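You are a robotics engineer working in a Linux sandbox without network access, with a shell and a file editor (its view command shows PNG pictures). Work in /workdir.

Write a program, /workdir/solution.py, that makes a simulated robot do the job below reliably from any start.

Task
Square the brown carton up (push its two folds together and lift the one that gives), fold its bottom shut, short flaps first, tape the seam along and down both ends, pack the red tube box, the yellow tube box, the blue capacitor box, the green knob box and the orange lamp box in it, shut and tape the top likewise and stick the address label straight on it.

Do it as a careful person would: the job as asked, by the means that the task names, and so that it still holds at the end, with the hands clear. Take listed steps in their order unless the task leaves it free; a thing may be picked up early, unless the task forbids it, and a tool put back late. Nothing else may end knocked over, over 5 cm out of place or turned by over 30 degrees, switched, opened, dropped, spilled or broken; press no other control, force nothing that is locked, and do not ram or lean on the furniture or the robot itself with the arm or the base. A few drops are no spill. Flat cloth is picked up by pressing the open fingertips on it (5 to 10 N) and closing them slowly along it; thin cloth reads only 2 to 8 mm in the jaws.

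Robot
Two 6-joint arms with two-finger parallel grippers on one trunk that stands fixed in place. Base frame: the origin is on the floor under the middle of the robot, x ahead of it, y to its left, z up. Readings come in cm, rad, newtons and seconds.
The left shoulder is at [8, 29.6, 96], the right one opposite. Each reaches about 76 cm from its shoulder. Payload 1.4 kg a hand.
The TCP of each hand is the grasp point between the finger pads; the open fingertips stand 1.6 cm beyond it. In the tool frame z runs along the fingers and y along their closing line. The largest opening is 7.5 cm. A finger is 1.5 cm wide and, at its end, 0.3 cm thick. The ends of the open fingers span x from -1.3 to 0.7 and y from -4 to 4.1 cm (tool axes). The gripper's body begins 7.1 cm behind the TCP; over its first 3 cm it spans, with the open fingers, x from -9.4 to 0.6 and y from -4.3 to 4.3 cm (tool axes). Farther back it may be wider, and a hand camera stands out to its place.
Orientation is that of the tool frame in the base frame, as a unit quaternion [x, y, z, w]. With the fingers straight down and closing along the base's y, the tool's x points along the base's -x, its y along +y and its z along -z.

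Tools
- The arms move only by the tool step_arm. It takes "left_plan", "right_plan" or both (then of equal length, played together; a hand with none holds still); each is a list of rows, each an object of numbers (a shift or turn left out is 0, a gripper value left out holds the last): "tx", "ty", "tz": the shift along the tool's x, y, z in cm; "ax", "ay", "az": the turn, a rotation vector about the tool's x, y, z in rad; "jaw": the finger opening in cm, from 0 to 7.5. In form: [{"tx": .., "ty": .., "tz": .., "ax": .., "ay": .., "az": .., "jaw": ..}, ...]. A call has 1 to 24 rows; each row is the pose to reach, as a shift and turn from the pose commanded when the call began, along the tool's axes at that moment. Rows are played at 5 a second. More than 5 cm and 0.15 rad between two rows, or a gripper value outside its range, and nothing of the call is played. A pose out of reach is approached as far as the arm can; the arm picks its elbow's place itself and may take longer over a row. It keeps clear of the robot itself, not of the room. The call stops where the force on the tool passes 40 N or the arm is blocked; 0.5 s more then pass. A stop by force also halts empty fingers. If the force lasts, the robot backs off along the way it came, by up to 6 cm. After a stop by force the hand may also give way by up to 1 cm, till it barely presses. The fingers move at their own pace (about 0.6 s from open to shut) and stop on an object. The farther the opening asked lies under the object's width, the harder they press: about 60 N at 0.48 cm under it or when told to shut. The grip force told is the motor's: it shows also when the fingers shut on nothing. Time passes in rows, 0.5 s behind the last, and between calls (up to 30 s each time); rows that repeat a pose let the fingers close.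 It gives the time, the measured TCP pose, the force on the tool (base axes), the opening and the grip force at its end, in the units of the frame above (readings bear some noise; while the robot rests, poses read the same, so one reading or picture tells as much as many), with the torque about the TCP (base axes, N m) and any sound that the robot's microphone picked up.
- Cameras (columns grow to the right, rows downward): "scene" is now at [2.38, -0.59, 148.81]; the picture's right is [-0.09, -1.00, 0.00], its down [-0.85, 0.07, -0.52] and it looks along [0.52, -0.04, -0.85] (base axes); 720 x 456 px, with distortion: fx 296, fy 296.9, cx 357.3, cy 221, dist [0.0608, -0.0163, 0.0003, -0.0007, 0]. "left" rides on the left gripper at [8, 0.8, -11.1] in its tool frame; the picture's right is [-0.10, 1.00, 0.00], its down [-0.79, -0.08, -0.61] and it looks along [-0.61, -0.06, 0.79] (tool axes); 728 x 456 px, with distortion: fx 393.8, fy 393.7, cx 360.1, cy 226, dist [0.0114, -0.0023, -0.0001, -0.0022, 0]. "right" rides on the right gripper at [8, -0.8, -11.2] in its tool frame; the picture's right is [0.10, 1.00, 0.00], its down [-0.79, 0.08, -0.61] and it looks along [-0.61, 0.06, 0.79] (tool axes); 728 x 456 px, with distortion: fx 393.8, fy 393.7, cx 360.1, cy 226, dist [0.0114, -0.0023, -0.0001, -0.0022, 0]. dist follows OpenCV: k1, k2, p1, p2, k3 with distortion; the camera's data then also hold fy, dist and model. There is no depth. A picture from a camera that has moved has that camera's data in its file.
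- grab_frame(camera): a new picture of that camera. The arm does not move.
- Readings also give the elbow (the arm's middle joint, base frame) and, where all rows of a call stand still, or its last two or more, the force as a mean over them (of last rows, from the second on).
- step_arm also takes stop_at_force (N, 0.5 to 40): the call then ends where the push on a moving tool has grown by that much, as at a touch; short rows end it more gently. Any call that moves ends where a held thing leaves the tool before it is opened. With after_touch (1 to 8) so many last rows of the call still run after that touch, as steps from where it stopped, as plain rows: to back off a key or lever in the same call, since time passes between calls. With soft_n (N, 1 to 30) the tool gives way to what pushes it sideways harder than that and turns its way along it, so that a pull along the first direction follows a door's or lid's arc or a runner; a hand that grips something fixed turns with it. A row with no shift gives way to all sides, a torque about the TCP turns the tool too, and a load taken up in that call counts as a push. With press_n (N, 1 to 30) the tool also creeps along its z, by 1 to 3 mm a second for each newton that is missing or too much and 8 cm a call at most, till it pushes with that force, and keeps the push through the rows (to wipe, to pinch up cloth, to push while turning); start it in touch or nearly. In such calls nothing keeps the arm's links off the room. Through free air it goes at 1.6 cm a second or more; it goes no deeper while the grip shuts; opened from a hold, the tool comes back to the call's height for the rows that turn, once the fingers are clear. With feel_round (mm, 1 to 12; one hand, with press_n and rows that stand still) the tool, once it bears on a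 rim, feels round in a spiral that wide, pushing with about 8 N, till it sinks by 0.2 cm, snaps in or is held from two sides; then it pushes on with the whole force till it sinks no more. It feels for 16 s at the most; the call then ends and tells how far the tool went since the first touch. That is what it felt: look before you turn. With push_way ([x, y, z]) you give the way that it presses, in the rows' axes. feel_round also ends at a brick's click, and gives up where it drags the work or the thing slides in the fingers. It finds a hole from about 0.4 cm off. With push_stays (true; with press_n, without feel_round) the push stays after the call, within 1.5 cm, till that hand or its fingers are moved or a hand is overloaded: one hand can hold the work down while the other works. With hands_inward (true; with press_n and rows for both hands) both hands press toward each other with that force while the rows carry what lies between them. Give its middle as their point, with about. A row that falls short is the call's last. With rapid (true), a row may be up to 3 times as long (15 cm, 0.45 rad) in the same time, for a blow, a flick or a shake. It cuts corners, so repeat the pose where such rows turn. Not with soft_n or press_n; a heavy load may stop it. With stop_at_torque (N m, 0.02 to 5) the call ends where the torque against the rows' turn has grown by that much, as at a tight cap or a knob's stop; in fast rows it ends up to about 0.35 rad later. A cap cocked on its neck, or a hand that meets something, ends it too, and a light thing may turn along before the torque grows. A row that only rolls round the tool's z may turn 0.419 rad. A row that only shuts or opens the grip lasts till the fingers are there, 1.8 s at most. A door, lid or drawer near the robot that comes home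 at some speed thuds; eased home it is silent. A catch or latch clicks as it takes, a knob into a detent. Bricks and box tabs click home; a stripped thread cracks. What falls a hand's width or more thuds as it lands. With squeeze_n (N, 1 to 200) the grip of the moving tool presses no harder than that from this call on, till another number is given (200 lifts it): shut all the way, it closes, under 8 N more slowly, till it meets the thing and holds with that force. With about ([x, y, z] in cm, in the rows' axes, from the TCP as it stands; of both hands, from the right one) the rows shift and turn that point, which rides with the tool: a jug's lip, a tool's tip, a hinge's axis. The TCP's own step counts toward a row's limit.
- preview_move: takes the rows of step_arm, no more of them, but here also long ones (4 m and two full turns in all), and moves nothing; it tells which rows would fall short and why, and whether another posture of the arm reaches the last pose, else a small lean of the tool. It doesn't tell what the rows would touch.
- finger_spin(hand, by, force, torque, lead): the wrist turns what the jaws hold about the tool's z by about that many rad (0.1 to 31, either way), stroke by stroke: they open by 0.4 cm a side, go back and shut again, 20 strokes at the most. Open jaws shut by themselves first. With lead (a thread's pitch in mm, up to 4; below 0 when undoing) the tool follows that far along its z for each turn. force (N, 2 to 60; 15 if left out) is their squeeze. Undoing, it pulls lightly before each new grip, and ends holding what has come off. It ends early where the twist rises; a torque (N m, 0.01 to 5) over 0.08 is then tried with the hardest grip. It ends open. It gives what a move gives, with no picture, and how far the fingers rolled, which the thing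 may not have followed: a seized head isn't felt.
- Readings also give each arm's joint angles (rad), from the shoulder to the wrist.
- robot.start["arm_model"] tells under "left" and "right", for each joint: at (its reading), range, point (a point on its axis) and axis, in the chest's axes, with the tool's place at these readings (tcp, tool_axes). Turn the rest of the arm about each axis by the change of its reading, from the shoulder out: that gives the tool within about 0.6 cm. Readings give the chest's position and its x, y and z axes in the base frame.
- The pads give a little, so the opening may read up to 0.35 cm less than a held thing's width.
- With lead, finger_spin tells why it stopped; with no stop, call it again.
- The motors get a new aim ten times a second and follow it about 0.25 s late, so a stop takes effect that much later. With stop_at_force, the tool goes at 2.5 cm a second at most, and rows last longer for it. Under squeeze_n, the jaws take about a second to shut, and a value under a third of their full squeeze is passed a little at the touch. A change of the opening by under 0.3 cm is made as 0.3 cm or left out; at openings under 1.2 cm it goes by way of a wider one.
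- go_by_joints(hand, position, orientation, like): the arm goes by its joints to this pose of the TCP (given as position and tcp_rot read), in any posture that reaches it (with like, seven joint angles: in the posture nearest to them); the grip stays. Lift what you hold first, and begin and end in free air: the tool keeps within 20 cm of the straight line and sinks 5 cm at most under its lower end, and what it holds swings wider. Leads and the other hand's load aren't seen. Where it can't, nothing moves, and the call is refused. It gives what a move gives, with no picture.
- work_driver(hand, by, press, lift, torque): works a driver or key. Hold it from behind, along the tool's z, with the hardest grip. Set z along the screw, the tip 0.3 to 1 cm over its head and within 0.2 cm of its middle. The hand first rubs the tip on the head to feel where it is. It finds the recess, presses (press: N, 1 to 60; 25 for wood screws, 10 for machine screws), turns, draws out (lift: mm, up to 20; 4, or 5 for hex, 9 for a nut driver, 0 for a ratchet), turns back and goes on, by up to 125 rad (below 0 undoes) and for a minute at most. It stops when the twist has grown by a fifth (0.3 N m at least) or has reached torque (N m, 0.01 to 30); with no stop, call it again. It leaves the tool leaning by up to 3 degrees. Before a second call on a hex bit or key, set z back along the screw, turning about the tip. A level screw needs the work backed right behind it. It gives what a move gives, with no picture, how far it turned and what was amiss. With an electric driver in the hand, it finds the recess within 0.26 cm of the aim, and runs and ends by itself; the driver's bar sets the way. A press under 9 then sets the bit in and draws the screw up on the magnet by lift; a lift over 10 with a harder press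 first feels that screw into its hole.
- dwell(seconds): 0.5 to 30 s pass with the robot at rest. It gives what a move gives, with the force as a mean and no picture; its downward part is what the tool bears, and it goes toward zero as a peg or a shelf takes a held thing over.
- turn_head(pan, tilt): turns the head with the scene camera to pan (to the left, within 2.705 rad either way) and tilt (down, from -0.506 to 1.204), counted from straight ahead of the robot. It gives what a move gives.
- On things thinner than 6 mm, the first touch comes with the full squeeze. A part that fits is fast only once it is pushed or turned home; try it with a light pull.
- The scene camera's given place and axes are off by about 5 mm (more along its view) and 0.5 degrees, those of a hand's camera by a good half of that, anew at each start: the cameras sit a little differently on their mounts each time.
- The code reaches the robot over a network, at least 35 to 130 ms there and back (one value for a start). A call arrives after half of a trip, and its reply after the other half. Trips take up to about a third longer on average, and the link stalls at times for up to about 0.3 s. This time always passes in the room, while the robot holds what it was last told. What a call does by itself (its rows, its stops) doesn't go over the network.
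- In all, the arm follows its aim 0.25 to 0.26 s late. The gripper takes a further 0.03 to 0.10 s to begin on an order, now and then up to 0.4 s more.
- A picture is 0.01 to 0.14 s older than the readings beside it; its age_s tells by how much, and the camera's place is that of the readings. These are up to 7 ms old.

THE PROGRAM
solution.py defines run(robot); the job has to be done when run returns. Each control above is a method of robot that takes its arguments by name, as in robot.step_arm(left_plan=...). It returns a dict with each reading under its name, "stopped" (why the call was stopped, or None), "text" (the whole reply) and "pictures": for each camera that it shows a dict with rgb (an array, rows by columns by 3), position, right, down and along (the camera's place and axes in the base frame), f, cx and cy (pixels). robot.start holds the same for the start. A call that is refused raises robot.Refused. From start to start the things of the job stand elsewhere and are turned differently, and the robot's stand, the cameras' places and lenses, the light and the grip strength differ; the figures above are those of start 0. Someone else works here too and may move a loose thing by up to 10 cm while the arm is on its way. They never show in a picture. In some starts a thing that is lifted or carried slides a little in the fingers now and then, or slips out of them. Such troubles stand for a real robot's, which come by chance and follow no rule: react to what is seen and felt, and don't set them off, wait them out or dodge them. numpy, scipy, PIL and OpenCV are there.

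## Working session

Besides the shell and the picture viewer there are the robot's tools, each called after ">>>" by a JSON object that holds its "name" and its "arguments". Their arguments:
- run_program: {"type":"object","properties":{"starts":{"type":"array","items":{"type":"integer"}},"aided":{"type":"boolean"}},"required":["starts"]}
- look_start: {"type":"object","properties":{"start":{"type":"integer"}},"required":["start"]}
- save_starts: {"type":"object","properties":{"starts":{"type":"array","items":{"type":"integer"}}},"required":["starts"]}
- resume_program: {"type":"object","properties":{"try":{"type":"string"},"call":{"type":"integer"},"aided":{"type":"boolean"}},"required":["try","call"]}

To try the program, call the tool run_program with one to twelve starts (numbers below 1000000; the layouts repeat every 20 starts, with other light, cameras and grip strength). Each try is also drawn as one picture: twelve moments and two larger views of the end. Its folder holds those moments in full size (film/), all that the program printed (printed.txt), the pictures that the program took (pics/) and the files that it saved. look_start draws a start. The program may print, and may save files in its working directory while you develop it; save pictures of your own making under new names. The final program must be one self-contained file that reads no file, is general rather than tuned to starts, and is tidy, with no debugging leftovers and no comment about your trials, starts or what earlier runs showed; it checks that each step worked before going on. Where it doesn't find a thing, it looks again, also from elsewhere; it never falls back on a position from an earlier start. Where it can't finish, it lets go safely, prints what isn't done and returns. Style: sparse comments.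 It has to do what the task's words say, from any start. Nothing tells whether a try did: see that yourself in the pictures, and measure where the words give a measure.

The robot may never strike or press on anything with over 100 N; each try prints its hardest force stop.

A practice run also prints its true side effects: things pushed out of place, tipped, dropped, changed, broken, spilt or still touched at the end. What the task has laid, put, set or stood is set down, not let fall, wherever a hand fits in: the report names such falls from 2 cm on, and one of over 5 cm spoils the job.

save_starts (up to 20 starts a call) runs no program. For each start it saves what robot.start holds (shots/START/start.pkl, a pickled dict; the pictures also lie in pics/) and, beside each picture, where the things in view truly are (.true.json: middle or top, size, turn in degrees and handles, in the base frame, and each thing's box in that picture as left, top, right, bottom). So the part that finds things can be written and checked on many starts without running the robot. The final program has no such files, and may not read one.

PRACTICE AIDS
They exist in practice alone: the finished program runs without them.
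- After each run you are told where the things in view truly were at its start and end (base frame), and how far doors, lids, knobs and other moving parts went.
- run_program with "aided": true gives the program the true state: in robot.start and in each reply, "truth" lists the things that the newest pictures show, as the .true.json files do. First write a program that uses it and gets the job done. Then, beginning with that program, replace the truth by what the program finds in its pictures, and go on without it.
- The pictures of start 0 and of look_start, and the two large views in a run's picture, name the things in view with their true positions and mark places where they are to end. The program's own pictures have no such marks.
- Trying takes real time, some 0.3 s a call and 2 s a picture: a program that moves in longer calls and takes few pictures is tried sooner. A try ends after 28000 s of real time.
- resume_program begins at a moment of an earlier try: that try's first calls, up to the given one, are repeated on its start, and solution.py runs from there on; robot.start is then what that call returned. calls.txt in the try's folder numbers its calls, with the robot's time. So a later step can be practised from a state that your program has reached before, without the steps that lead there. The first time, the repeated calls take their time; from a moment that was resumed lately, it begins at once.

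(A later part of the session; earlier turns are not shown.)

```bash
cd /workdir && sed -n 480,800p src/d_job.py
```

```text
        self.attempt(self.bring, *self.bench, 0, 3, 6)
        self.attempt(self.tumble, 'lying', 0, -90, (0, -1.3))
        self.attempt(self.tumble, 'upright', 4, -90, (2.6, 2.5))

    # ---- boxes

    def box_grips(self, name, tilts):
        size = BOXES[name]
        return [(rz(flip) @ vec(along, 0, 2.4 - size[2] / 2), rz(flip) @ ry(-tilt) @ DOWN)
                for tilt in tilts for along in (0, -size[0] / 5, size[0] / 5) for flip in (0, 180)]

    def room_to_grip(self, arm, name, pose, tilts):
        arm.width, width = min(BOXES[name][1] + 2.2, 7.5), arm.width
        rating = max(self.rate(arm, approach(compose(pose, grip)), [name, 'table']) for grip in self.box_grips(name, tilts))
        arm.width = width
        return rating

    def packable(self, arm, name, pose):
        """How well a box can be taken from this pose once the carton stands upright."""
        self.room['upright'] = Carton('upright', *self.bench, 0, 4).block
        rating = self.room_to_grip(arm, name, pose, PACKING_TILTS)
        del self.room['upright']
        return rating

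    def arm_for(self, name, tilts):
        pose = self.poses[name]
        side = np.sign(pose[0][1] + 10)
        arm = max(self.arms, key=lambda a: min(self.room_to_grip(a, name, pose, tilts), 0.5) - 0.2 * a.sign * side)
        self.rest(self.right if arm is self.left else self.left)
        return arm

    def draw_out(self, name):
        """Draws a box by its top to where the fingers fit round it."""
        body, (P, R, half) = self.body, self.room[name]
        others = [solid for k, solid in self.room.items() if k not in (name, 'table', 'platform')]

        def way(shift, G):
            P, R, half = self.room[name]
            behind = 0.4 * shift / np.abs(shift @ R / half).max()
            return [tip(P + half[2] * Z - behind + k * shift, G) for k in np.linspace(0, 1, 4 + int(np.linalg.norm(shift) * 1.5))]

        def poses(*option):
            path = way(*option)
            return [standoff(path[0]), raised(path[0], 4), *path[::6], path[-1]]
        body.jaws({arm: 0 for arm in self.arms})
        shifts = [length * rz(angle) @ X for angle in range(0, 360, 12) for length in (5, 8, 11, 14)]
        shifts = [s for s in shifts if all(apart((P + k * s, R, half), other) > 0.3 for k in (0.3, 0.65, 1) for other in others)]
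        shifts.sort(key=lambda s: 0.03 * np.linalg.norm(s) - min(
            max(self.room_to_grip(arm, name, (P + k * s, R), ALL_TILTS[:4]) for arm in self.arms) for k in (0.8, 1)))
        for shift, arm in product(shifts, sorted(self.arms, key=lambda a: a.sign * P[1])):
            # Leaning fingertips hold well only along their closing line.
            angle = np.degrees(np.arctan2(shift[1], shift[0]))
            grips = [rz(angle + skew + 90 * side) @ rx(side * lean) @ DOWN
                     for skew in (0, -15, 15) for lean in (25, 35, 45, 55, -25) for side in (1, -1)]
            grips += [arm.hand(swing, lean) for lean in (0, -10, 10) for swing in (0, 30, -30, 60, -60)]
            G = self.best(arm, grips, lambda G: poses(shift, G), [name, 'table'])
            if self.rate(arm, poses(shift, G), [name, 'table']) > 0:
                break
        else:
            raise Failed(f'the {name} box is out of reach')
        self.rest()
        body.travel(arm, standoff(way(shift, G)[0]))
        if not self.sight.spot(name, [self.sight.shoot(arm)], 3):
            raise Failed(f'the {name} box is not where it seemed to be')
        self.note(name)
        self.stroke({arm: way(shift, G)}, 5)
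        self.search(name)

    def pick(self, arm, name, tilts):
        """Takes a box by its sides with the fingers leaning along it."""
        body, size = self.body, BOXES[name]
        opening = min(size[1] + 2.2, 7.5)
        body.jaws({arm: opening})
        grip = self.reach_for(arm, name, self.box_grips(name, tilts), opening)
        body.jaws({arm: 0}, squeeze_n=14)
        if not size[2] - 0.7 < arm.width < size[1] + 0.5:
            body.jaws({arm: opening})
            raise Failed(f'the fingers missed the {name} box')
        P, R = inverse(grip)
        arm.held = np.array([[*(P + R[:, 0] * x), 3] for x in np.linspace(-1, 1, 3) * (size[0] / 2 - 1.5)])
        arm.cargo = name, compose((0 * Z, rz(0 if grip[1][0, 0] < 0 else 180)), grip)
        del self.room[name]
        P, R = arm.target
        ways = [[(P + aside * k + up * Z, R) for k, up in ((0.4, 1), (1, 2), (1, 4), (1, 7))]
                for aside in [0 * X] + [2.5 * rz(a) @ X for a in range(0, 360, 45)]]
        body.track([{arm: (pose, None)} for pose in self.best(arm, ways, lambda way: way[1:], ['table']) for _ in range(2)])

    def release(self, arm, by):
        if arm.width < EMPTY:
            raise Failed(f'the {arm.cargo[0]} box slipped out')
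        self.body.relax(arm)
        self.body.jaws({arm: min(arm.width + by, 7.5)})
        self.drop_cargo(arm)

    def on_table(self, solid):
        (x, y, _), R, half = solid
        (near, left, right), (dx, dy, _) = self.edges, np.abs(R) @ half
        return x - dx > near + 1 and right + 1 < y - dy and y + dy < left - 0.5

    def free_spot(self, arm, name, grip, zones):
        """A place for a box well out of the way, with room for the fingers beside it and beside its neighbours."""
        half, corridor = BOXES[name] / 2, self.corridor()
        others = zones + [(P, R, h + vec(0.7, 2.7, 0) * (k in BOXES) + 2 * (k == 'gun'))
                          for k, (P, R, h) in self.room.items() if k not in ('table', 'platform')]
        spots = []
        for x in np.arange(22, 64, 1.5):
            for y in -arm.sign * np.arange(12, 58, 1.5):
                for spot in (block(x, y, yaw, *half[:2], 2 * half[2]) for yaw in (0, 90, 45, 135)):
                    if self.on_table(spot) and all(apart(spot, other) > 0.5 for other in others):
                        spots.append((min(apart(spot, corridor), 1) + 0.03 * abs(y) - 0.02 * x, *spot[:2]))
        spots.sort(key=lambda s: -s[0])
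        arm.width, width = min(arm.width + 2.2, 7.5), arm.width
        most, best = -np.inf, None
        for merit, P, R in spots:
            for pose in ((P, R @ rz(flip)) for flip in (0, 180) if merit > most):
                rating = self.rate(arm, approach(compose(pose, grip)) + [raised(compose(pose, grip), 8)], ['table'])
                if rating > 0.2 and (worth := merit + 2 * min(rating, self.packable(arm, name, pose), 0.8) - 1.6) > most:
                    most, best = worth, pose
        arm.width = width
        if not best:
            raise Failed(f'no place to put the {name} box aside')
        return best

    def set_down(self, arm, zones):
        body, (name, grip) = self.body, arm.cargo
        self.catch_up(self.sight.shoot())
        pose = self.free_spot(arm, name, grip, zones)
        body.travel(arm, raised(compose(pose, grip), 7))
        body.move(arm, raised(compose(pose, grip), 2), speed=1.2)
        body.settle(arm)
        body.move(arm, compose(pose, grip), speed=0.5)
        self.release(arm, 2)
        body.shift(arm, 8 * Z)
        self.note(name, pose)
        self.intrusions[name] = min(apart(self.room[name], self.corridor()) - 1, 0)

    def put_aside(self, name, zones):
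        for _ in range(3):
            arm = self.arm_for(name, ALL_TILTS)
            if self.room_to_grip(arm, name, self.poses[name], ALL_TILTS) > -0.2:
                break
            self.draw_out(name)
        self.pick(arm, name, ALL_TILTS)
        self.set_down(arm, zones)

    def stage(self):
        """Where the carton is turned."""
        return block(self.bench[0], self.bench[1] + 1, 0, 16.5, 17)

    def corridor(self):
        """Where the hands come low when they roll the carton over."""
        return block(self.bench[0] + 3, self.bench[1] + 2, 0, 8.5, 37.5)

    def make_room(self, more=()):
        zones = [self.stage(), *more]
        for name in sorted(self.unpacked, key=lambda n: -abs(self.poses[n][0][1])):
            box = self.room[name]
            if min(apart(box, zone) for zone in zones) < -0.3 or apart(box, self.corridor()) < self.intrusions.get(name, 0):
                self.attempt(self.put_aside, name, zones)
        self.rest()

    def fetch_far_boxes(self):
        """Fetches the boxes that the upright carton would cut off."""
        for name in self.unpacked:
            if name not in self.intrusions and max(self.packable(arm, name, self.poses[name]) for arm in self.arms) < 0:
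                self.attempt(self.put_aside, name, [self.stage(), block(self.carton.x, self.carton.y - 31, 0, 7, 9)])
        self.rest()

    def berth(self, name, ys):
        """Where in the carton a box lies flat, on the floor or well upon another; gives its x, y and level."""
        def level(x, y):
            return max([(top, abs(y - at) > half - 1) for other, (lane, at, half, top) in self.berths.items()
                        if other != name and lane == x and abs(y - at) < half + BOXES[name][0] / 2 + 0.6], default=(0, False))
        x, y = min(product(LANES, ys), key=lambda spot: level(*spot)[0] + 2 * level(*spot)[1])
        return x, y, level(x, y)[0]

    def pack_box(self, name):
        if max(self.packable(arm, name, self.poses[name]) for arm in self.arms) < -0.3:
            self.put_aside(name, [self.stage()])
        body, c, arm, size = self.body, self.carton, self.arm_for(name, PACKING_TILTS), BOXES[name]
        self.pick(arm, name, PACKING_TILTS)
        (along, _, up), G = arm.cargo[1]
        middle = 1 + 0.165 * np.degrees(np.arcsin(G[0, 2])) - along
        x, y, level = self.berth(name, [arm.sign * min(middle + d, 11.1 - size[0] / 2) for d in (0, 0.8, -0.8)])
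        self.berths[name] = x, y, size[0] / 2, level + size[2 if arm.width > size[1] - 0.6 else 1]
        R = rz(c.yaw + arm.sign * 90)
        P = placed(c.base, vec(x, y + arm.sign * along, FLOOR + level + size[2] / 2 + up))
        above, inside = (vec(P[0], P[1], 100), ry(-20) @ R @ ry(-25) @ DOWN), (vec(P[0], P[1], 90), R @ G)
        body.travel(arm, above)
        try:
            body.move(arm, inside, speed=1.2)
            body.settle(arm)
            body.move(arm, (P + 2 * Z, R @ G), speed=1.2)
            body.move(arm, (P, R @ G), speed=0.5)
            self.release(arm, 1)
        finally:
            body.move(arm, inside, above, speed=1.5)

    def lies_inside(self, name):
        """Looks into the carton from either end."""
        c = self.carton
        for arm in self.arms:
            self.rest(self.right if arm is self.left else self.left)
            looks = [(placed(c.base, vec(0, -5 * arm.sign, 25)), ry(-lean) @ arm.hand(90, tilt))
                     for tilt in (10, 15, 20) for lean in (20, 30)]
            self.body.travel(arm, self.best(arm, looks, lambda pose: [pose]))
            if self.sight.in_carton(name, self.sight.shoot(arm), c):
                return True
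        return False

    def pack(self):
        for name in BOXES:
            if not any(self.tried(self.pack_box, name) or name in self.berths and self.lies_inside(name) for _ in range(4)):
                raise Failed(f'the {name} box is not in the carton')
            self.unpacked.remove(name)
        self.look()

    # ---- flaps

    def bend_short_flaps(self):
        """Creases both short flaps inward, far enough that they stay low."""
        self.bring(*self.bench, 0, 3, 6)
        body, c = self.body, self.carton
        piles = [max([top for _, y, _, top in self.berths.values() if arm.sign * y < 1], default=0) for arm in self.arms]
        angles = [130 if not pile else 125 if pile < 5.5 else 102 for pile in piles]

        def hand(arm, a, out):
            s, k = np.sin(np.radians(a)), np.cos(np.radians(a))
            return c.at(vec(0, -arm.sign * (LONG - 0.1 - 6.5 * s + (0.4 + out) * k), 6.5 * k + (0.4 + out) * s - 0.35),
                        ry(-5) @ rx(arm.sign * np.interp(a, [0, 90], [60, 35])) @ rz(arm.sign * 90) @ DOWN)

        def hands(a, out=0):
            return {arm: (hand(arm, min(a, most), out), None) for arm, most in zip(self.arms, angles)}
        for arm, (pose, _) in hands(0, 4).items():
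            body.travel(arm, pose, jaw=0)
        body.track([hands(a) for a in steps(-25, max(angles), 25)])
        body.wait(12)
        body.track([hands(a) for a in steps(max(angles), 65, 8)] + [hands(65, out) for out in steps(0, 7, 4)])
        self.place(replace(c, flaps=2))
        if self.shows(self.look(), c):
            self.place(replace(self.carton, flaps=4))
            raise Failed('the short flaps still stand')

    def ramp(self, side, angle, up=0, y=5.8, force=0):
        """The left hand's belly on the edge of the near (+1) or far (-1) long flap, which it folds by bearing down."""
        arm = self.left
        R = (arm.hand(np.interp(angle, [52, 90], [85, 97]), np.interp(angle, [10, 50, 90], [42, 58, 72]), -90) if side > 0
             else arm.hand(90, 70, np.interp(angle, [20, 60], [62, 72])))
        edge = R @ vec(-7.8, -2.1 * np.sign(R[2, 1]), -7.1)
        a = np.radians(angle)
        slope = min(np.arctan2(edge[2], side * edge[0]), np.pi / 2 - a)
        point = vec(side * (FLAP * np.sin(a) - SHORT - 3.2 * np.cos(slope)), y, FLAP * np.cos(a) + 0.2 + up - 3.2 * np.sin(slope))
        way = vec(side * np.sin(slope) * np.interp(angle, [20, 50], [1, 0.3]), 0, -np.cos(slope))
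        return self.carton.push(point, R, force * 4.4 / np.sin(slope + max(a, 0.175)) * way)

    def fold(self, side, *angles):
        """Folds a long flap through these angles, bearing down harder where it lags."""
        body, arm = self.body, self.left

        def lag():
            P, R = arm.target
            return arm.tip[2] - P[2] - TIP * R[2, 2]
        for first, last in zip(angles, angles[1:]):
            body.track([{arm: self.ramp(side, a, force=min(1.3, 0.3 + a / 14))} for a in steps(first, last, (last - first) // 4)])
            for force in (1.7, 2.1, 2.5):
                if lag() > 0.7:
                    body.track([{arm: self.ramp(side, last, force=force)}] * 3)
        if lag() > 1.6:
            raise Failed('a long flap does not fold')

    def shut(self):
        """Folds the long flaps over the short ones and leaves the left hand on the seam."""
        self.bring(*self.aslant, 2.5, 5)
        body, c, left, right = self.body, self.carton, self.left, self.right
        R = ry(-5) @ rx(42) @ rz(-90) @ DOWN
        body.travel(left, self.ramp(-1, 0, 4, y=16)[0], jaw=0)
        body.travel(right, c.at(vec(-2.5, -6, 10), R), jaw=0)
        body.move(right, c.at(vec(-3, 6.5, 7), R))
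        body.track([{right: c.push(vec(-3, 6.5, z), R, -np.interp(z, [-0.8, 3], [3.5, 0]) * Z)} for z in steps(7, -0.8, 10)])
        body.move(left, self.ramp(-1, 0, 3)[0], self.ramp(-1, 0, 0.3)[0], speed=1.2)
        self.fold(-1, 0, 32, 52)
        body.move(right, c.at(vec(-3.5, 6.5, 2.5), R), c.at(vec(-3.5, -15, 4), ry(-8) @ R))
        self.fold(-1, 52, 90)
        R = right.hand(70, 50)
        body.move(right, c.at(vec(3, -6, 4), R))
        body.track([{right: c.push(vec(3, -6, z), R, -np.interp(z, [0.4, 2], [10, 0]) * Z)} for z in steps(4, 0.4, 7)])
        if abs(right.tip[2] - c.frame[0][2] - 0.3) > 1.5:
            raise Failed('the far flap is not under the finger')
        body.move(left, self.ramp(-1, 90, 3)[0], self.ramp(-1, 90, 5, y=16)[0])
        body.travel(left, self.best(left, [self.ramp(1, 0, 3, y)[0] for y in (16, 13, 10, 7)], lambda pose: [pose], ['carton']))
        body.move(left, self.ramp(1, 0, 3)[0], self.ramp(1, 0, 0.3)[0], speed=1.2)
        self.fold(1, 0, 32, 52, 90)
        self.hold()
        body.shift(right, vec(0, -5, 6), speed=1.2)
        self.place(replace(c, flaps=0))
        if left.tip[2] > c.frame[0][2] + 1.8:
            raise Failed('the long flaps do not shut')
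        self.look()

    def hold(self, force=13):
        """Bears down on the seam, but no harder than leaves the motors' aim clear of the platform."""
        arm, clearance = self.left, self.body.gauge(self.left, set(self.room) - {'platform'})
        while force > 8 and clearance(arm.goal + arm.yielding(arm.goal, -force * Z, FLANK)) < -0.8:
            force -= 1
        self.body.press({arm: -force * Z}, at=FLANK)
        arm.busy = True

    def hold_again(self):
        self.body.travel(self.left, self.ramp(1, 90, 6, y=12)[0], jaw=0)
        self.body.move(self.left, self.ramp(1, 90, 2)[0], self.ramp(1, 90)[0], speed=1.2)
        self.hold()

    def let_go(self):
        self.left.busy = False
        self.body.press({self.left: 0 * Z}, 3, at=FLANK)
        self.body.shift(self.left, rz(self.carton.yaw) @ vec(0, 3, 4))

    # ---- tape

    def take_gun(self, grip):
        """Takes the gun with this grip; if it has fallen where that is out of reach, lays it ready again first."""
```

```bash
cd /workdir && cat runs/086_start401/printed.txt; grep -n -i -E "meet|blocked|stopped" runs/086_start401/calls.txt | head -20; sed -n 640,670p runs/086_start401/calls.txt | cut -c1-220; echo; cat runs/086_start415/printed.txt;  grep -n -i -E "meet|blocked|stopped" runs/086_start415/calls.txt | cut -c1-250 | head -20; sed -n 655,692p runs/086_start415/calls.txt | cut -c1-200
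```

```text
Trying again: the fingers missed the green box
Trying again: an arm would meet the robot
Trying again: the carton is not upright as it should be
Trying again: the roller did not get over the edge
Trying again: the roller did not get over the edge
Trying again: the roller did not get over the edge
Trying again: the roller did not get over the edge
Trying again: the roller did not get over the edge
Stopped: the tape does not hold. Not done: shut and tape its top, put the tape gun back, stick the label on.
640 1619.9 s step_arm
641 1625.2 s step_arm
642 1626.2 s step_arm
643 1628.2 s step_arm
644 1629.4 s step_arm
645 1631.2 s step_arm
646 1636.6 s step_arm
647 1642.0 s step_arm
648 1644.0 s step_arm
649 1645.0 s step_arm
650 1646.2 s step_arm
651 1648.4 s step_arm
652 1650.0 s step_arm
653 1652.4 s step_arm
654 1653.8 s step_arm
655 1655.6 s step_arm
656 1661.0 s step_arm
657 1664.5 s step_arm
658 1669.9 s step_arm
659 1670.9 s step_arm
660 1671.0 s grab_frame
661 1677.0 s step_arm
662 1678.0 s step_arm
663 1679.2 s step_arm
664 1684.6 s step_arm
665 1686.4 s step_arm
666 1687.5 s step_arm
667 1693.0 s step_arm
668 1694.9 s step_arm
669 1700.3 s step_arm
670 1705.7 s step_arm

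Trying again: an arm would meet the robot
Trying again: stopped in row 10 (right hand): the force on the tool passed its limit at 81 N (the readings are from after the stop); the commanded pose is now the measured one
Trying again: stopped in row 10 (right hand): the arm was blocked (hand on something outside); the commanded pose is now the measured one
Stopped: stopped in row 10 (right hand): the arm was blocked (hand on something outside); the commanded pose is now the measured one. Not done: shut and tape its top, put the tape gun back, stick the label on.
655 1674.8 s step_arm
656 1676.8 s step_arm
657 1678.0 s step_arm
658 1679.7 s step_arm
659 1685.3 s step_arm
660 1690.7 s step_arm
661 1696.0 s step_arm
662 1697.6 s step_arm
663 1698.9 s step_arm
664 1700.1 s step_arm
665 1702.2 s step_arm
666 1703.8 s step_arm
667 1706.0 s step_arm
668 1707.5 s step_arm
669 1709.3 s step_arm
670 1714.7 s step_arm
671 1718.3 s step_arm
672 1723.7 s step_arm
673 1723.8 s grab_frame
674 1729.7 s step_arm
675 1731.1 s step_arm
676 1732.2 s step_arm
677 1737.6 s step_arm
678 1740.0 s step_arm
679 1741.1 s step_arm
680 1746.6 s step_arm
681 1747.9 s step_arm
682 1753.3 s step_arm
683 1754.6 s step_arm
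684 1760.0 s step_arm
685 1763.0 s step_arm
686 1763.0 s grab_frame
687 1769.0 s step_arm
688 1770.3 s step_arm
689 1775.7 s step_arm
690 1777.8 s step_arm
691 1783.2 s step_arm
692 1785.0 s step_arm
```

```bash
cd /workdir && sed -n 800,1040p src/d_job.py; cat src/e_run.py
```

```text
        """Takes the gun with this grip; if it has fallen where that is out of reach, lays it ready again first."""
        if self.gun_spot and self.right.solve(*compose(self.poses['gun'], grip))[1] < 0:
            self.lift_gun(TURNING_GRIP, TAPING_GRIP)
            self.lay_gun(self.gun_spot)
        self.lift_gun(grip)

    def lift_gun(self, *grips):
        body, arm = self.body, self.right
        body.jaws({arm: 4.6})
        grip = self.reach_for(arm, 'gun', grips, 4.6)
        self.gun_home = self.gun_home or self.poses['gun']
        body.jaws({arm: 0}, squeeze_n=200)
        if not EMPTY < arm.width < 2.7:
            body.jaws({arm: 4.6})
            raise Failed('the fingers missed the tape gun')
        del self.room['gun'], self.room['roller']
        self.hold_gun(grip)
        body.shift(arm, 8 * Z, speed=1.2)

    @property
    def grip(self):
        return self.right.cargo[1]

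    def hold_gun(self, grip):
        P, R = inverse(grip)
        self.right.cargo = 'gun', grip
        self.right.weight = 4 * Z, P + R @ GUN_WEIGHT
        self.right.held = np.c_[P + GUN_BALLS[:, :3] @ R.T, GUN_BALLS[:, 3]]

    def check_gun(self):
        if self.right.width < EMPTY:
            raise Failed('the tape gun slipped out')

    def lay_gun(self, gun):
        body, arm = self.body, self.right
        body.travel(arm, raised(compose(gun, self.grip), 8))
        self.check_gun()
        pose = compose(gun, self.grip)
        body.move(arm, raised(pose, 1.5), speed=1.2)
        body.settle(arm)
        body.move(arm, pose, speed=0.5)
        self.drop_cargo(arm)
        self.note('gun', gun)
        body.move(arm, pose)
        body.relax(arm)
        body.jaws({arm: 4.6})
        body.shift(arm, 8 * Z)

    def park_gun(self):
        """Lays the gun beside the bench, turned so that the hand can take it for taping."""
        x, y = self.bench
        others = [self.corridor(), block(x + 2.5, y - 35, 0, 5.5, 7), *(self.room[k] for k in ('card', *self.unpacked))]
        spots = [(vec(a, b, TABLE + THINGS['gun'][1]), rz(yaw)) for a in range(46, 62)
                 for b in np.arange(self.edges[2] + 6.5, -36) for yaw in (55, 65, 75)]

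        def merit(spot):
            balls = [(P, np.eye(3), vec(r, r, r) * 0.9) for P, r in zip(placed(spot, GUN_BALLS[:, :3]), GUN_BALLS[:, 3])]
            hands = [compose(spot, grip) for grip in (TURNING_GRIP, TAPING_GRIP)]
            reach = min(self.right.solve(*pose)[1] for hand in hands for pose in (*approach(hand), raised(hand, 8)))
            return (min(2, *(apart(ball, other) for ball in balls for other in others)) + 15 * min(reach, 0.15)
                    + 0.3 * min(spot[0][1] - self.edges[2], 8.5)
                    - 0.03 * np.linalg.norm(spot[0][:2] - (52, -43)) - 0.01 * abs(heading(spot[1]) - 65))
        self.gun_spot = max(spots, key=merit)
        self.take_gun(TURNING_GRIP)
        self.lay_gun(self.gun_spot)

    def return_gun(self):
        self.take_gun(TURNING_GRIP)
        self.lay_gun(self.gun_home)
        if np.linalg.norm(self.search('gun')[0] - self.gun_home[0]) > 2.5:
            raise Failed('the tape gun is not back in its place')

    def gun_at(self, y, z, tilt, ahead=0, up=0):
        """The right hand's pose and force with the roller at (y, z) in the seam's plane."""
        R = rx(-tilt) @ np.column_stack([-Z, -Y, -X])
        gun = compose(self.carton.frame, (vec(np.interp(y, [-10, 0], [-0.35, -0.7]), y, z + 0.2) - R @ ROLLER, R))
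        return compose(gun, self.grip), rz(self.carton.yaw) @ vec(0, ahead, up)

    def roll(self, *legs):
        """Moves the roller on to each (y, z, tilt, push ahead, push up) in so many rows; gives what was heard."""
        points = [self.roller]
        for *point, rows in legs:
            points += steps(points[-1], point, rows)
        self.body.heard, self.roller = '', points[-1]
        self.body.track([{self.right: self.gun_at(*p)} for p in points[1:]], at=placed(inverse(self.grip), ROLLER))
        return self.body.heard

    def strip(self, force):
        """Tape from halfway up the right end, over the edge and past the middle of the seam, which the left hand holds."""
        body, arm, wall, top = self.body, self.right, -LONG - 1.2, -force - 1.5
        if not self.left.busy:
            self.hold_again()
        self.take_gun(TAPING_GRIP)
        body.travel(arm, self.gun_at(wall - 5, -4, 0)[0])
        self.check_gun()
        self.hold_gun(self.sight.gun_grip(arm, self.grip))
        self.hold(18)
        self.roller = wall - 1.5, -4.8, 5, 0, 0
        body.move(arm, self.gun_at(*self.roller)[0], speed=1)
        body.settle(arm)
        if 'rip' not in self.roll((wall, -4.8, 5, 0, 0, 4), (wall, -4.8, 5, force, 0, 7), (wall, -1.5, 5, force - 1, 1, 8)):
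            raise Failed('the tape does not take on the end')
        # The tape bridges the edge only if the roller comes down again within about 3 cm of it.
        heard = self.roll((wall, -1, 5, 1, 0, 5), (wall, 2.3, 5, 0, 0, 5), (-10.3, 2.2, 10, 0, 0, 5),
                          (-10.3, 1.2, 10, 0, -2, 3), (-10.3, 1.2, 10, 0, top, 5))
        if placed(compose(arm.pose(), inverse(self.grip)), ROLLER)[2] < self.carton.frame[0][2]:
            raise Failed('the roller did not get over the edge')
        heard += self.roll((-8.8, 1.2, 12, 1.5, top, 3), (0, 1.2, 15, 1.5, top, 14))
        if 'snap' in heard or 'rip' not in heard:
            raise Failed('the tape does not take on the seam')
        self.let_go()
        self.rest(self.left)
        self.roll((3.5, 1.2, 15, 1.5, top, 6), (3.5, 1.2, 15, 0, 0, 5), (3.5, 4, 10, 0, 0, 3), (-10, 12, 0, 0, 0, 8))
        self.lay_gun(self.gun_spot)

    def taped(self):
        """Whether tape shows down the right end and along the right half of the seam."""
        arm, middle = self.right, placed(self.carton.end, -2.5 * Y)
        turns = [arm.hand(90 + self.carton.yaw / 2 - swing, lean) for swing in (0, 20) for lean in (35, 45)]
        self.body.travel(arm, self.best(arm, [(middle - 12 * R[:, 2], R) for R in turns], lambda pose: [pose]))
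        close, wide = self.sight.shoot(arm), self.look()
        return close.taped(self.carton.end, range(-4, 0)).all() and wide.taped(self.carton.seam, range(-11, 1)).all()

    def tape_half(self):
        for force in (8.3, 8.7, 9, 9.5, 9.5):
            self.tried(self.strip, force)
            if not self.left.busy and self.taped():
                return
        raise Failed('the tape does not hold')

    def seal(self):
        """Shuts the flaps and tapes the seam from both ends."""
        self.attempt(self.bend_short_flaps)
        self.attempt(self.shut)
        self.tape_half()
        self.turn_round(self.aslant[2])
        self.attempt(self.bring, *self.aslant, 2.5, 5)
        self.tape_half()

    # ---- label

    def label_at(self, angle, up=0, back=0):
        """The left hand's pose when the label's free end is at its place and it slopes by this angle."""
        a = np.radians(angle)
        return self.carton.at(vec(LABEL_PLACE, 9.4 * np.cos(a) - 5.7 + back, 9.4 * np.sin(a) + up), rz(-90) @ LABEL_GRIP[1])

    def label_approach(self):
        label = self.poses['label']
        P, R = compose(label, LABEL_GRIP)
        return [standoff((P, R)), (P - 4 * label[1][:, 0], R), (P, R)]

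    def clear_feeder(self):
        """Slides the carton along its seam till the left hand fits between it and the label."""
        def merit(carton):
            self.room['carton'] = replace(carton, y=carton.y + 1.5).block
            return self.rate(self.left, self.label_approach(), BULK['label']) + 0.03 * carton.y
        c = self.carton
        goal = max((replace(c, x=x, y=y) for x, y, _ in placed(c.base, cuboid([0], range(0, -18, -2), [0]))), key=merit)
        self.place(c)
        self.bring(goal.x, goal.y, goal.yaw, 1.9, 6)

    def peel_label(self):
        self.look()
        body, arm, label = self.body, self.left, self.search('label')
        self.clear_feeder()
        away, before, grip = self.label_approach()
        body.travel(arm, away, jaw=3.5)
        body.move(arm, before, speed=1.5)
        body.settle(arm)
        body.move(arm, grip, speed=0.8)
        body.jaws({arm: 0}, squeeze_n=200)
        if arm.width > 0.4:
            body.jaws({arm: 3.5})
            body.move(arm, before, speed=1)
            raise Failed('the fingers took the feeder with the label')
        for by, speed in (((0, 0, 2), 0.4), ((-1, 0, 3), 0.5), ((-3, 0, 4), 0.7), ((-6, 0, 4), 1)):
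            body.shift(arm, label[1] @ by, speed=speed)
        del self.room['label']
        arm.held = np.array([[0, -1, 6, 4], [0, -2, 9, 4]])
        body.travel(arm, self.label_at(37, 5))
        arm.held = arm.held[:0]
        if self.sight.shoot().agreement(THINGS['label'][0], label) > 0.3:
            self.note('label')
            raise Failed('the label is still on its feeder')

    def lay_label(self):
        """Lays the label down from its free end, which the right hand holds while the left lets go."""
        body, left, right, c, held = self.body, self.left, self.right, self.carton, self.label_at
        body.move(left, held(37, 1), speed=1)
        body.settle(left)
        body.move(left, *(held(angle) for angle in (37, 30, 20, 10, 5)), speed=0.45)
        G = right.hand(70, 30)
        body.travel(right, c.at(vec(LABEL_PLACE, -4.3, 4), G), jaw=0)
        body.move(right, c.at(vec(LABEL_PLACE, -4.3, 0.3), G), speed=0.8)
        body.press({right: -8 * Z})
        body.move(left, held(5, 0.7), jaws={left: 1.5})
        body.move(left, held(5, 0.7, 4), speed=0.5)
        body.move(left, held(10, 4, 5), speed=1.5)
        body.press({right: 0 * Z}, 3)
        body.shift(right, 4 * Z)

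    def rub_label(self):
        """Rubs the label down, toward the left hand, which backs the carton; fingers that lean ahead would jam."""
        body, left, right, c = self.body, self.left, self.right, self.carton
        lanes, H = LABEL_PLACE + vec(0, -2.4, 2.4), self.flank(left, [c], -2.5, (62, 55, 45))
        body.travel(left, c.at(vec(-2, LONG + 4, 1.5), H), jaw=6)
        body.move(left, c.at(vec(-2, LONG + 2, -2.5), H), c.at(vec(-2, LONG + 0.2, -2.5), H), speed=1)
        # The robot keeps its hands apart by their aims, which run ahead of a pushing hand.
        G = self.best(right, [right.hand(swing, lean) for lean in (8, 15, 25) for swing in (0, -20, 20, 70)],
                      lambda G: [c.at(point, G) for point in cuboid(lanes, [-5, 8], [0.3])], ['carton'])
        body.travel(right, c.at(vec(lanes[0], -5, 4), G), jaw=0)
        for lane in lanes:
            body.move(right, c.at(vec(lane, -5, 1.8), G))
            body.move(right, c.at(vec(lane, -5, 0.3), G), speed=0.8)
            body.press({right: -6 * Z, left: rz(c.yaw) @ (-2 * Y)}, 3)
            body.track([{right: c.push(vec(lane, y, 0.3), G, vec(0, 3, -6))} for y in steps(-5, 5.6, 12)])
            body.press({right: 0 * Z, left: 0 * Z}, 3)
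            body.shift(right, 1.5 * Z)
        body.shift(left, rz(c.yaw) @ (3 * Y))
        body.glide({arm: raised(arm.target, 5) for arm in self.arms})

    def stick_label(self):
        self.attempt(self.peel_label)
        self.lay_label()
        self.attempt(self.rub_label)
        view = self.look()
        (_, R), score = view.fit(THINGS['label'][0], compose(self.carton.frame, (vec(LABEL_PLACE, 0, 0.2), rz(90))), 4, 30)
        if score < 0.4 or abs(wrap(heading(R) - self.carton.yaw - 90, 180)) > 5:
            raise Failed('the label is not straight on the carton')

    def steps(self):
        return [('look over the table', self.survey),
                ('lay the tape gun ready', lambda: self.attempt(self.park_gun)),
                ('square the carton up', self.square_up),
                ('turn it bottom up', self.turn_bottom_up),
                ('shut and tape its bottom', self.seal),
                ('stand it upright', self.stand_upright),
                ('pack the boxes', self.pack),
                ('shut and tape its top', self.seal),
                ('put the tape gun back', lambda: self.attempt(self.return_gun)),
                ('stick the label on', self.stick_label)]


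def run(robot):
    body = Body(robot)
    job = Job(body, Sight(body))
    todo = job.steps()
    while todo:
        try:
            todo[0][1]()
        except (Failed, robot.Refused) as trouble:
            print(f'Stopped: {trouble}. Not done: {", ".join(what for what, _ in todo)}.')
            return job.give_up()
        todo.pop(0)
    print('Done.')
```

```bash
cd /workdir && cat src/b_arm.py; grep -n "class Carton" -A95 src/c_sight.py
```

```text
# ---------------------------------------------------------------- arms

UPPER, FORE, BEND, WRIST = 26.4, 25.225, 0.2404, 7.38
HAND = vec(4.4, 0, 16.68)
LIMITS = np.array([[-2.58, 3.01], [-1.53, 2.05], [0.45, 3.05], [-1.535, 1.535], [0.04, 3.10], [-2.059, 2.059]])
SPARE = 0.035
FRICTION = np.radians([0.38, 1.35, 1.0, 1.15, 1.25, 1.15])
DROOP = np.radians([0, -0.15, -0.2, 0, 0, 0])
STIFFNESS = vec(80, 80, 80, 10, 10, 10)
FINGER = np.array([[-0.3, 0.2, 0.9, 0.8], [-1.3, 0.4, -1.3, 1.6], [-1.5, 0.6, -4, 1.9], [-4.8, 0.6, -4.5, 1.9]])
PALM = np.array([[x, y, -8, 2.4] for x in (-1.4, -7.4) for y in (-2.4, 2.4)] + [[-4.4, 0, -12, 3.3], [-4.4, 0, -15, 3.3]]
                + [[9, 0, -12.3, 2.3], [5, 0, -13, 1.4], [1.5, 0, -13, 1.4]])
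HOME = vec(0, -0.6, 1.9, 0.6, 1.57, 0)


class Arm:
    """Joint angles are as read; poses are true ones, that is, corrected by offset and bias."""

    def __init__(self, side):
        self.side = side
        self.sign = -1 if side == 'left' else 1
        self.base = vec(6, -30 * self.sign, 96)
        self.offset, self.bias = np.zeros(6), np.zeros(3)
        self.trim = np.zeros(6)
        self.way = np.zeros(6)
        self.load = self.weight = self.cargo = None
        self.busy = False
        self.held = np.zeros((0, 4))

    def chain(self, q):
        s, d = self.sign, np.degrees(q)
        R1 = rz(s * d[0])
        shoulder = self.base + 2 * R1[:, 0]
        elbow = shoulder + UPPER * R1 @ ry(d[1])[:, 2]
        pitch = elbow + FORE * R1 @ ry(d[1] + d[2] - np.degrees(BEND))[:, 2]
        R4 = R1 @ ry(d[1] + d[2] + d[3])
        wrist = pitch + WRIST * R4[:, 2]
        R = R4 @ rx(s * (d[4] - 90)) @ rz(s * d[5])
        points = np.array([self.base, shoulder, elbow, pitch, wrist, wrist])
        spins = np.array([s * Z, R1[:, 1], R1[:, 1], R1[:, 1], s * R4[:, 0], s * R[:, 2]])
        return wrist + R @ HAND, R, points, spins

    def pose(self, q=None):
        P, R = self.chain((self.q if q is None else q) + self.offset)[:2]
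        return P + self.bias, R

    def solve(self, P, R):
        """Joints for a pose and their least distance from a limit (negative: out of reach)."""
        s = self.sign
        w = P - R @ HAND - self.base - self.bias
        yaw = np.arctan2(w[1], w[0])
        M = rz(-np.degrees(yaw)) @ R
        lean = np.arctan2(M[0, 2], M[2, 2])
        r, h = np.hypot(w[0], w[1]) - 2 - WRIST * np.sin(lean), w[2] - WRIST * np.cos(lean)
        c = (r * r + h * h - UPPER ** 2 - FORE ** 2) / (2 * UPPER * FORE)
        bend = np.arccos(np.clip(c, -1, 1))
        q2 = np.arctan2(r, h) - np.arctan2(FORE * np.sin(bend), UPPER + FORE * np.cos(bend))
        q4 = wrap(lean - q2 - bend - BEND, 2 * np.pi)
        q = vec(s * yaw, q2, bend + BEND, q4, np.pi / 2 - s * np.arcsin(np.clip(M[1, 2], -1, 1)),
                s * np.arctan2(M[1, 0], M[1, 1])) - self.offset
        return q, min((q - LIMITS[:, 0]).min(), (LIMITS[:, 1] - q).min()) - max(0, c - 1)

    def joints(self, P, R):
        """Joints for a pose; at a limit the fingertips keep their place and the hand leans a little."""
        q, room = self.solve(P, R)
        if room > SPARE:
            return q

        def miss(q):
            P1, R1 = self.pose(q)
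            return np.r_[P1 - P + TIP * (R1 - R)[:, 2], 3 * rotvec(R1 @ R.T)]
        low, high = LIMITS[:, 0] + SPARE, LIMITS[:, 1] - SPARE
        fit = least_squares(miss, np.clip(q, low + 1e-6, high - 1e-6), bounds=(low, high), ftol=1e-4)
        if np.linalg.norm(fit.fun) > 0.6:
            raise Failed(f'the {self.side} hand cannot reach {np.round(P)}')
        return fit.x

    def balls(self, q):
        """Centres and radii of balls that cover the arm and what it holds."""
        P, R, (_, _, elbow, pitch, wrist, _), spins = self.chain(q + self.offset)
        fingers = [FINGER * vec(1, s, 1, 1) + vec(0, s * self.width / 2, 0, 0) for s in (-1, 1)]
        hand = np.vstack(fingers + [PALM, self.held])
        knee = pitch + turn(BEND * spins[2]) @ (elbow - pitch)
        motor = -self.sign * spins[4]
        links = np.vstack([elbow, np.linspace(knee, pitch, 6),
                           (pitch + wrist) / 2 + 3 * motor, np.linspace(wrist, wrist + 6 * motor, 3)])
        return np.vstack([P + hand[:, :3] @ R.T, links]) + self.bias, np.r_[hand[:, 3], [6.2] * 2, [4.5] * 5, [3.6] * 4]

    def hand(self, swing, lean, roll=0):
        """Leans the fingers forward, swings them inward and rolls them, mirrored for the two arms."""
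        return rz(self.sign * swing) @ ry(-lean) @ rz(self.sign * roll) @ DOWN

    def yielding(self, q, force, point):
        """How far the joints give while the tool exerts a force at a point of its own frame."""
        P, R, points, spins = self.chain(q + self.offset)
        return (np.cross(P + R @ point - points, force) * spins).sum(1) / 100 / STIFFNESS

    def command(self, q):
        """Motor aim that brings the joints to q against friction and load."""
        step = q - self.goal
        self.way = np.where(np.abs(step) > 5e-4, np.sign(step), self.way)
        self.goal = q
        aim = q + FRICTION * self.way + DROOP + self.trim
        for load in (self.load, self.weight):
            if load is not None:
                aim = aim + self.yielding(q, *load)
        return np.clip(aim, LIMITS[:, 0] - vec(0, 0, 0.1, 0, 0, 0), LIMITS[:, 1])

    def read(self, reply):
        k = self.side + '_'
        self.q = np.delete(reply[k + 'joint angles'], 2)
        self.force = np.array(reply[k + 'contact_force'])
        self.width = reply[k + 'grip_width']

    def rest(self):
        self.aim, self.goal = self.q.copy(), self.q.copy()
        self.way, self.trim = np.zeros(6), np.zeros(6)

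    @property
    def target(self):
        return self.pose(self.goal)

    @property
    def tip(self):
        P, R = self.pose()
        return P + TIP * R[:, 2]


class Body:
    def __init__(self, robot):
        self.robot = robot
        self.left, self.right = self.arms = Arm('left'), Arm('right')
        self.room = {'platform': (vec(0, 0, 80), np.eye(3), vec(17.5, 43.5, 6.3)),
                     'mast': (vec(-3, 0, 125), np.eye(3), vec(4, 4, 40)),
                     'table': (vec(60, 0, TABLE - 10), np.eye(3), vec(50, 70, 10))}
        self.heard = ''
        self.note(robot.start)
        for arm in self.arms:
            arm.rest()

    def note(self, reply):
        for arm in self.arms:
            arm.read(reply)
        self.heard += ''.join(line for line in reply['text'].splitlines() if line.startswith('heard'))
        return reply

    def drive(self, aims, jaws=None, **options):
        """Plays lists of motor aims."""
        n = max(map(len, aims.values()))
        rows = {arm: [arm.aim] for arm in aims}
        for k in range(n):
            ends = {arm: (rows[arm][-1], a[min(k, len(a) - 1)]) for arm, a in aims.items()}
            parts = 1
            for arm, (a, b) in ends.items():
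                (P0, R0), (P1, R1) = arm.chain(a)[:2], arm.chain(b)[:2]
                parts = max(parts, int(np.linalg.norm(P1 - P0) / 4.7) + 1,
                            int(np.linalg.norm(rotvec(R0.T @ R1)) / 0.143) + 1)
            for arm, (a, b) in ends.items():
                rows[arm] += steps(a, b, parts)
        for first in range(1, len(next(iter(rows.values()))), 24):
            plans = {}
            for arm, qs in rows.items():
                start = inverse(arm.chain(arm.aim)[:2])
                plan = plans[arm.side + '_plan'] = []
                for q in qs[first:first + 24]:
                    P, R = compose(start, arm.chain(q)[:2])
                    plan.append(dict(zip(('tx', 'ty', 'tz', 'ax', 'ay', 'az'), np.r_[P, rotvec(R)].tolist())))
                    if jaws and arm in jaws:
                        plan[-1]['jaw'] = float(jaws[arm])
                    arm.aim = q
            reply = self.note(self.robot.step_arm(**plans, **options))
            if reply['stopped']:
                for arm in self.arms:
                    arm.rest()
                raise Failed(reply['stopped'])
            if last := re.search(r'row (\d+): the arm would meet', reply['text']):
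                for arm, qs in rows.items():
                    arm.aim, arm.goal = qs[first + int(last[1]) - 2], arm.q
                raise Failed('an arm would meet the robot')

    def track(self, frames, jaws=None, at=vec(0, 0, TIP), **options):
        """Plays one frame a row; a frame gives for each arm a pose and the force to exert at a tool point."""
        joints = [{arm: arm.joints(*pose) for arm, (pose, _) in frame.items()} for frame in frames]
        aims = {arm: [] for arm in frames[0]}
        for frame, qs in zip(frames, joints):
            for arm, (_, force) in frame.items():
                arm.load = None if force is None else (force, at)
                aims[arm].append(arm.command(qs[arm]))
        self.drive(aims, jaws, **options)

    def glide(self, goals, speed=2.0, jaws=None, **options):
        """Straight lines to poses, at about speed cm a row and without any force."""
        starts = {arm: arm.target for arm in goals}
        n = 1 + int(max(max(np.linalg.norm(goals[arm][0] - P) / speed,
                            np.linalg.norm(rotvec(goals[arm][1] @ R.T)) / min(0.12, 0.06 * speed))
                        for arm, (P, R) in starts.items()))
        self.track([{arm: (blend(starts[arm], goals[arm], s), None) for arm in goals} for s in steps(0, 1, n)],
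                   jaws, **options)

    def move(self, arm, *poses, **options):
        for pose in poses:
            self.glide({arm: pose}, **options)

    def shift(self, arm, by, **options):
        P, R = arm.target
        self.glide({arm: (P + by, R)}, **options)

    def press(self, forces, rows=5, at=vec(0, 0, TIP)):
        """Changes the forces that the hands exert where they stand."""
        old = {arm: arm.load[0] if arm.load else np.zeros(3) for arm in forces}
        self.track([{arm: (arm.target, old[arm] + (force - old[arm]) * s) for arm, force in forces.items()}
                    for s in steps(0, 1, rows)], at=at)

    def settle(self, *arms, rounds=2):
        """Removes what is left of the joints' lag, in free air."""
        for _ in range(rounds):
            aims = {}
            for arm in arms:
                miss = arm.goal - arm.q
                off = np.abs(miss) > np.radians([0.08, 0.12, 0.12, 0.25, 0.3, 0.6])
                if off.any():
                    arm.trim = arm.trim + miss * off * np.where(miss * arm.way < 0, 0.5, 1)
                    arm.way = np.where(off, np.sign(miss), arm.way)
                    aims[arm] = [arm.command(arm.goal)]
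            if aims:
                self.drive(aims)

    def relax(self, arm):
        """Takes the aim back to where the hand has got, so that it does not spring on when it opens."""
        arm.goal, arm.way, arm.trim = arm.q, np.zeros(6), np.zeros(6)
        self.drive({arm: [arm.command(arm.q)]})

    def jaws(self, openings, **options):
        self.drive({arm: [arm.aim] for arm in openings}, openings, **options)

    def wait(self, seconds):
        self.note(self.robot.dwell(seconds=seconds))

    def gauge(self, arm, without=()):
        """A function that tells how far the arm is from everything else at given joints."""
        centres, frames, halves = map(np.array, zip(*(v for k, v in self.room.items() if k not in without)))
        other = self.left if arm is self.right else self.right
        others, sizes = other.balls(other.goal)

        def clearance(q):
            points, radii = arm.balls(q)
            d = np.abs((points - centres[:, None]) @ frames) - halves[:, None]
            to_blocks = np.linalg.norm(np.maximum(d, 0), axis=2) + np.minimum(d.max(2), 0)
            to_other = np.linalg.norm(points - others[:, None], axis=2) - sizes[:, None]
            return (np.vstack([to_blocks, to_other]) - radii).min()
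        return clearance

    def route(self, arm, goal):
        """Joint angles along a clear way to the goal."""
        clearance, start = self.gauge(arm), arm.goal
        first, last = clearance(start), clearance(goal)

        def line(a, b):
            return steps(a, b, int(np.abs(b - a) @ vec(12, 11, 9, 7, 6, 5)) + 1)

        def clear(q):
            return clearance(q) > min(3, first - 0.3 + slope * np.abs(q - start).sum(), last - 0.3 + slope * np.abs(q - goal).sum())

        rng = np.random.default_rng(0)
        for spread, slope in ((0, 3), (0.15, 3), (0.3, 3), (0, 1.5), (0.15, 1.5), (0.3, 1.5), (0.5, 1.5), (0.5, 0.7), (0.8, 0.7)):
            ways = []
            for k in range(150 if spread else 1):
                vias = np.array([start, goal] if k % 2 else [(start + goal) / 2])
                vias += spread * rng.normal(size=vias.shape) * vec(0.6, 0.7, 0.8, 1, 1, 1) * (k % 3 > 0)
                vias += min(2 * spread, 1) * rng.random() ** 2 * (HOME - vias) * vec(0, 1, 1, 1, 1, 0)
                vias = np.clip(vias, LIMITS[:, 0] + 0.12, LIMITS[:, 1] - 0.12)
                stops = [start, *vias, goal]
                if all(map(clear, vias)):
                    ways.append([q for a, b in zip(stops, stops[1:]) for q in line(a, b)])
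            for way in sorted(ways, key=len):
                if all(map(clear, way[1::3] + way[2::3] + way[::3])):
                    return way
        raise Failed(f'no clear way for the {arm.side} arm')

    def travel(self, arm, goal, jaw=None):
        """Takes an arm to a pose or to joint angles, round whatever is in the way."""
        goal = arm.joints(*goal) if isinstance(goal, tuple) else goal
        arm.trim, arm.load = np.zeros(6), None
        if jaw is not None and jaw < arm.width - 0.3:
            self.jaws({arm: jaw})
        if np.abs(goal - arm.goal).max() > 1e-3:
            self.drive({arm: [arm.command(q) for q in self.route(arm, goal)]})
            self.realign(arm)
        if jaw is not None and jaw > arm.width + 0.3:
            self.jaws({arm: jaw})

    def realign(self, arm):
        """In free air, sets the commanded pose absolutely where a stop has left it in doubt."""
        if np.linalg.norm(arm.pose()[0] - arm.target[0]) > 1.5 or np.abs(arm.q - arm.goal).max() > 0.07:
            P, R = arm.chain(arm.aim)[:2]
            with suppress(self.robot.Refused):
                self.note(self.robot.go_by_joints(hand=arm.side, position=P.tolist(), like=np.insert(arm.aim, 2, 0).tolist(),
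                                                  orientation=Rotation.from_matrix(R).as_quat().tolist()))
19:class Carton:
20-    """x runs across and y along the seam; flaps counts those that stand up; angle is that of the flat one's corners."""
21-    stance: str
22-    x: float
23-    y: float
24-    yaw: float
25-    flaps: int = 0
26-    angle: float = 2
27-
28-    @property
29-    def base(self):
30-        return vec(self.x, self.y, TABLE), rz(self.yaw)
31-
32-    @property
33-    def middle(self):
34-        return vec(self.x, self.y, MIDDLE[self.stance])
35-
36-    @property
37-    def frame(self):
38-        """At the height of the upper hinges."""
39-        return self.middle + 5.05 * Z, rz(self.yaw)
40-
41-    @property
42-    def seam(self):
43-        """The frame of the side that is being shut, which faces the robot when the carton lies."""
44-        return compose((self.middle, rz(self.yaw) @ ry(-90 * (self.stance == 'lying'))), (5.05 * Z, np.eye(3)))
45-
46-    @property
47-    def end(self):
48-        """The frame of the right end, at its upper edge."""
49-        return compose(self.frame, (-LONG * Y, rx(90)))
50-
51-    @property
52-    def shape(self):
53-        top = self.frame[0][2] - TABLE
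54-        if self.stance == 'flat':
55-            wall = cuboid([-13.3, 13.3], vec(-1, 1) * (FOLDS[0] + self.angle / 200), [0, 0.5])
56-            parts = [np.vstack([wall, wall - 17 * rx(-self.angle) @ Y])]
57-        elif self.stance == 'lying':
58-            parts = [cuboid([-13.5 if self.flaps else -5.1, 13.5], [-LONG, LONG], [0, 2 * SHORT])]
59-        else:
60-            parts = [cuboid([-SHORT, SHORT], [-LONG, LONG], [0, top + FLAP * (self.flaps == 4)])]
61-            parts += [cuboid([x], [-LONG, LONG], [top - 1, top + FLAP]) for x in (-SHORT, SHORT) if self.flaps == 2]
62-        return [('brown', part) for part in parts]
63-
64-    @property
65-    def block(self):
66-        return around(self.base, np.vstack([part for _, part in self.shape]))
67-
68-    def at(self, point, R):
69-        return compose(self.frame, tip(point, R))
70-
71-    def push(self, point, R, force):
72-        return self.at(point, R), rz(self.yaw) @ force
73-
74-    def toward(self, other, share):
75-        x, y, yaw = vec(self.x, self.y, self.yaw) * (1 - share) + vec(other.x, other.y, other.yaw) * share
76-        return replace(self, x=x, y=y, yaw=yaw)
77-
78-    def near(self, other, cm, degrees):
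79-        return np.hypot(self.x - other.x, self.y - other.y) < cm and abs(self.yaw - other.yaw) < degrees
80-
81-
82-# Tinted convex parts, height of the origin, widest turn, and the least agreement that counts as seen.
83-THINGS = {
84-    'card': ([('pale', np.array([[x, y, z] for x, z in ((0, 0), (15.4, 26.6)) for y in (-21.2, 21.2)]))], 0, 40, 0.3),
85-    'table': ([('pale', cuboid(*zip(-TABLE_HALF, TABLE_HALF), [0]))], 0, 8, 0.2),
86-    'gun': ([('tape', cylinder(0, 0, 5.25, [-2.3, 2.45])), ('red', cylinder(0, 0, 3.55, [2.45])),
87-             ('red', cuboid([-19, -5.8], [-3.85, -1.75], [-1.3, 1.3]))], 2.9, 180, 0.33),
88-    'label': ([('bright', cuboid([-5.7, 5.7], [-3.8, 3.8], [0]))], 7.5, 90, 0.62),
89-    'carton': (Carton('flat', 0, 0, 0).shape, 0, 180, 0.4),
90-    **{name: ([(name, cuboid(*zip(-size / 2, size / 2)))], size[2] / 2, 90, 0.35) for name, size in BOXES.items()},
91-    'paper': ([('brown', cylinder(0, 0, 6.2, [0, 30]))], 0, 0, 0.15)}
92-ON_EDGE = {name: [(name, cuboid([-a, a], [-c, c], [-c, 2 * b - c]))]
93-           for name, (a, b, c) in ((name, size / 2) for name, size in BOXES.items()) if b > c + 0.5}
94-
95-
96-# ---------------------------------------------------------------- sight
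97-
98-CALIBRATION_POSES = np.array([[0.15, -0.38, 2.71, -0.28, 1.71, -1.86], [0.73, -0.15, 1.56, 1.25, 2.34, -1.25],
99-                              [0.35, -0.1, 1.6, 1.35, 1.57, 0.2], [-0.38, -0.57, 2.45, 0.78, 0.35, 1.18],
100-                              [-0.05, 0.26, 1.39, 1.02, 0.67, 1.64], [-0.45, -0.7, 2.21, 1.26, 0.35, 1.28]])
101-HANGING = vec(0.2, 0.2, 1.65, 1.29, 1.57, 0.2)
102-TINTS = {'red': (8, 25, 0.45), 'orange': (54, 12, 0.6), 'yellow': (80, 12, 0.65), 'green': (144, 35, 0.35),
103-         'blue': (243, 45, 0.28), 'brown': (55, 60, 0.22), 'tape': (55, 60, 0.53)}
104-PLATFORM, RAIL = cuboid([-10, 17.7], [-43.5, 43.5], [82, 86.3]), cuboid([-9.4, 0.6], [-5.3, 5.3], [-6, -10])
105-JAW = np.vstack([cuboid([-0.9, 0.5], [0, 0.5], [1.75]), cuboid([-8.7, 0.6], [0, 2.4], [-5.5, -7])])
106-
107-
108-def soft(x):
109-    return np.clip(0.5 + x / 2, 0, 1)
110-
111-
112-def white_of(rgb):
113-    colours = cv2.blur(rgb, (5, 5)).reshape(-1, 3)
114-    low, high = np.percentile(colours.min(1), [88, 96])
```

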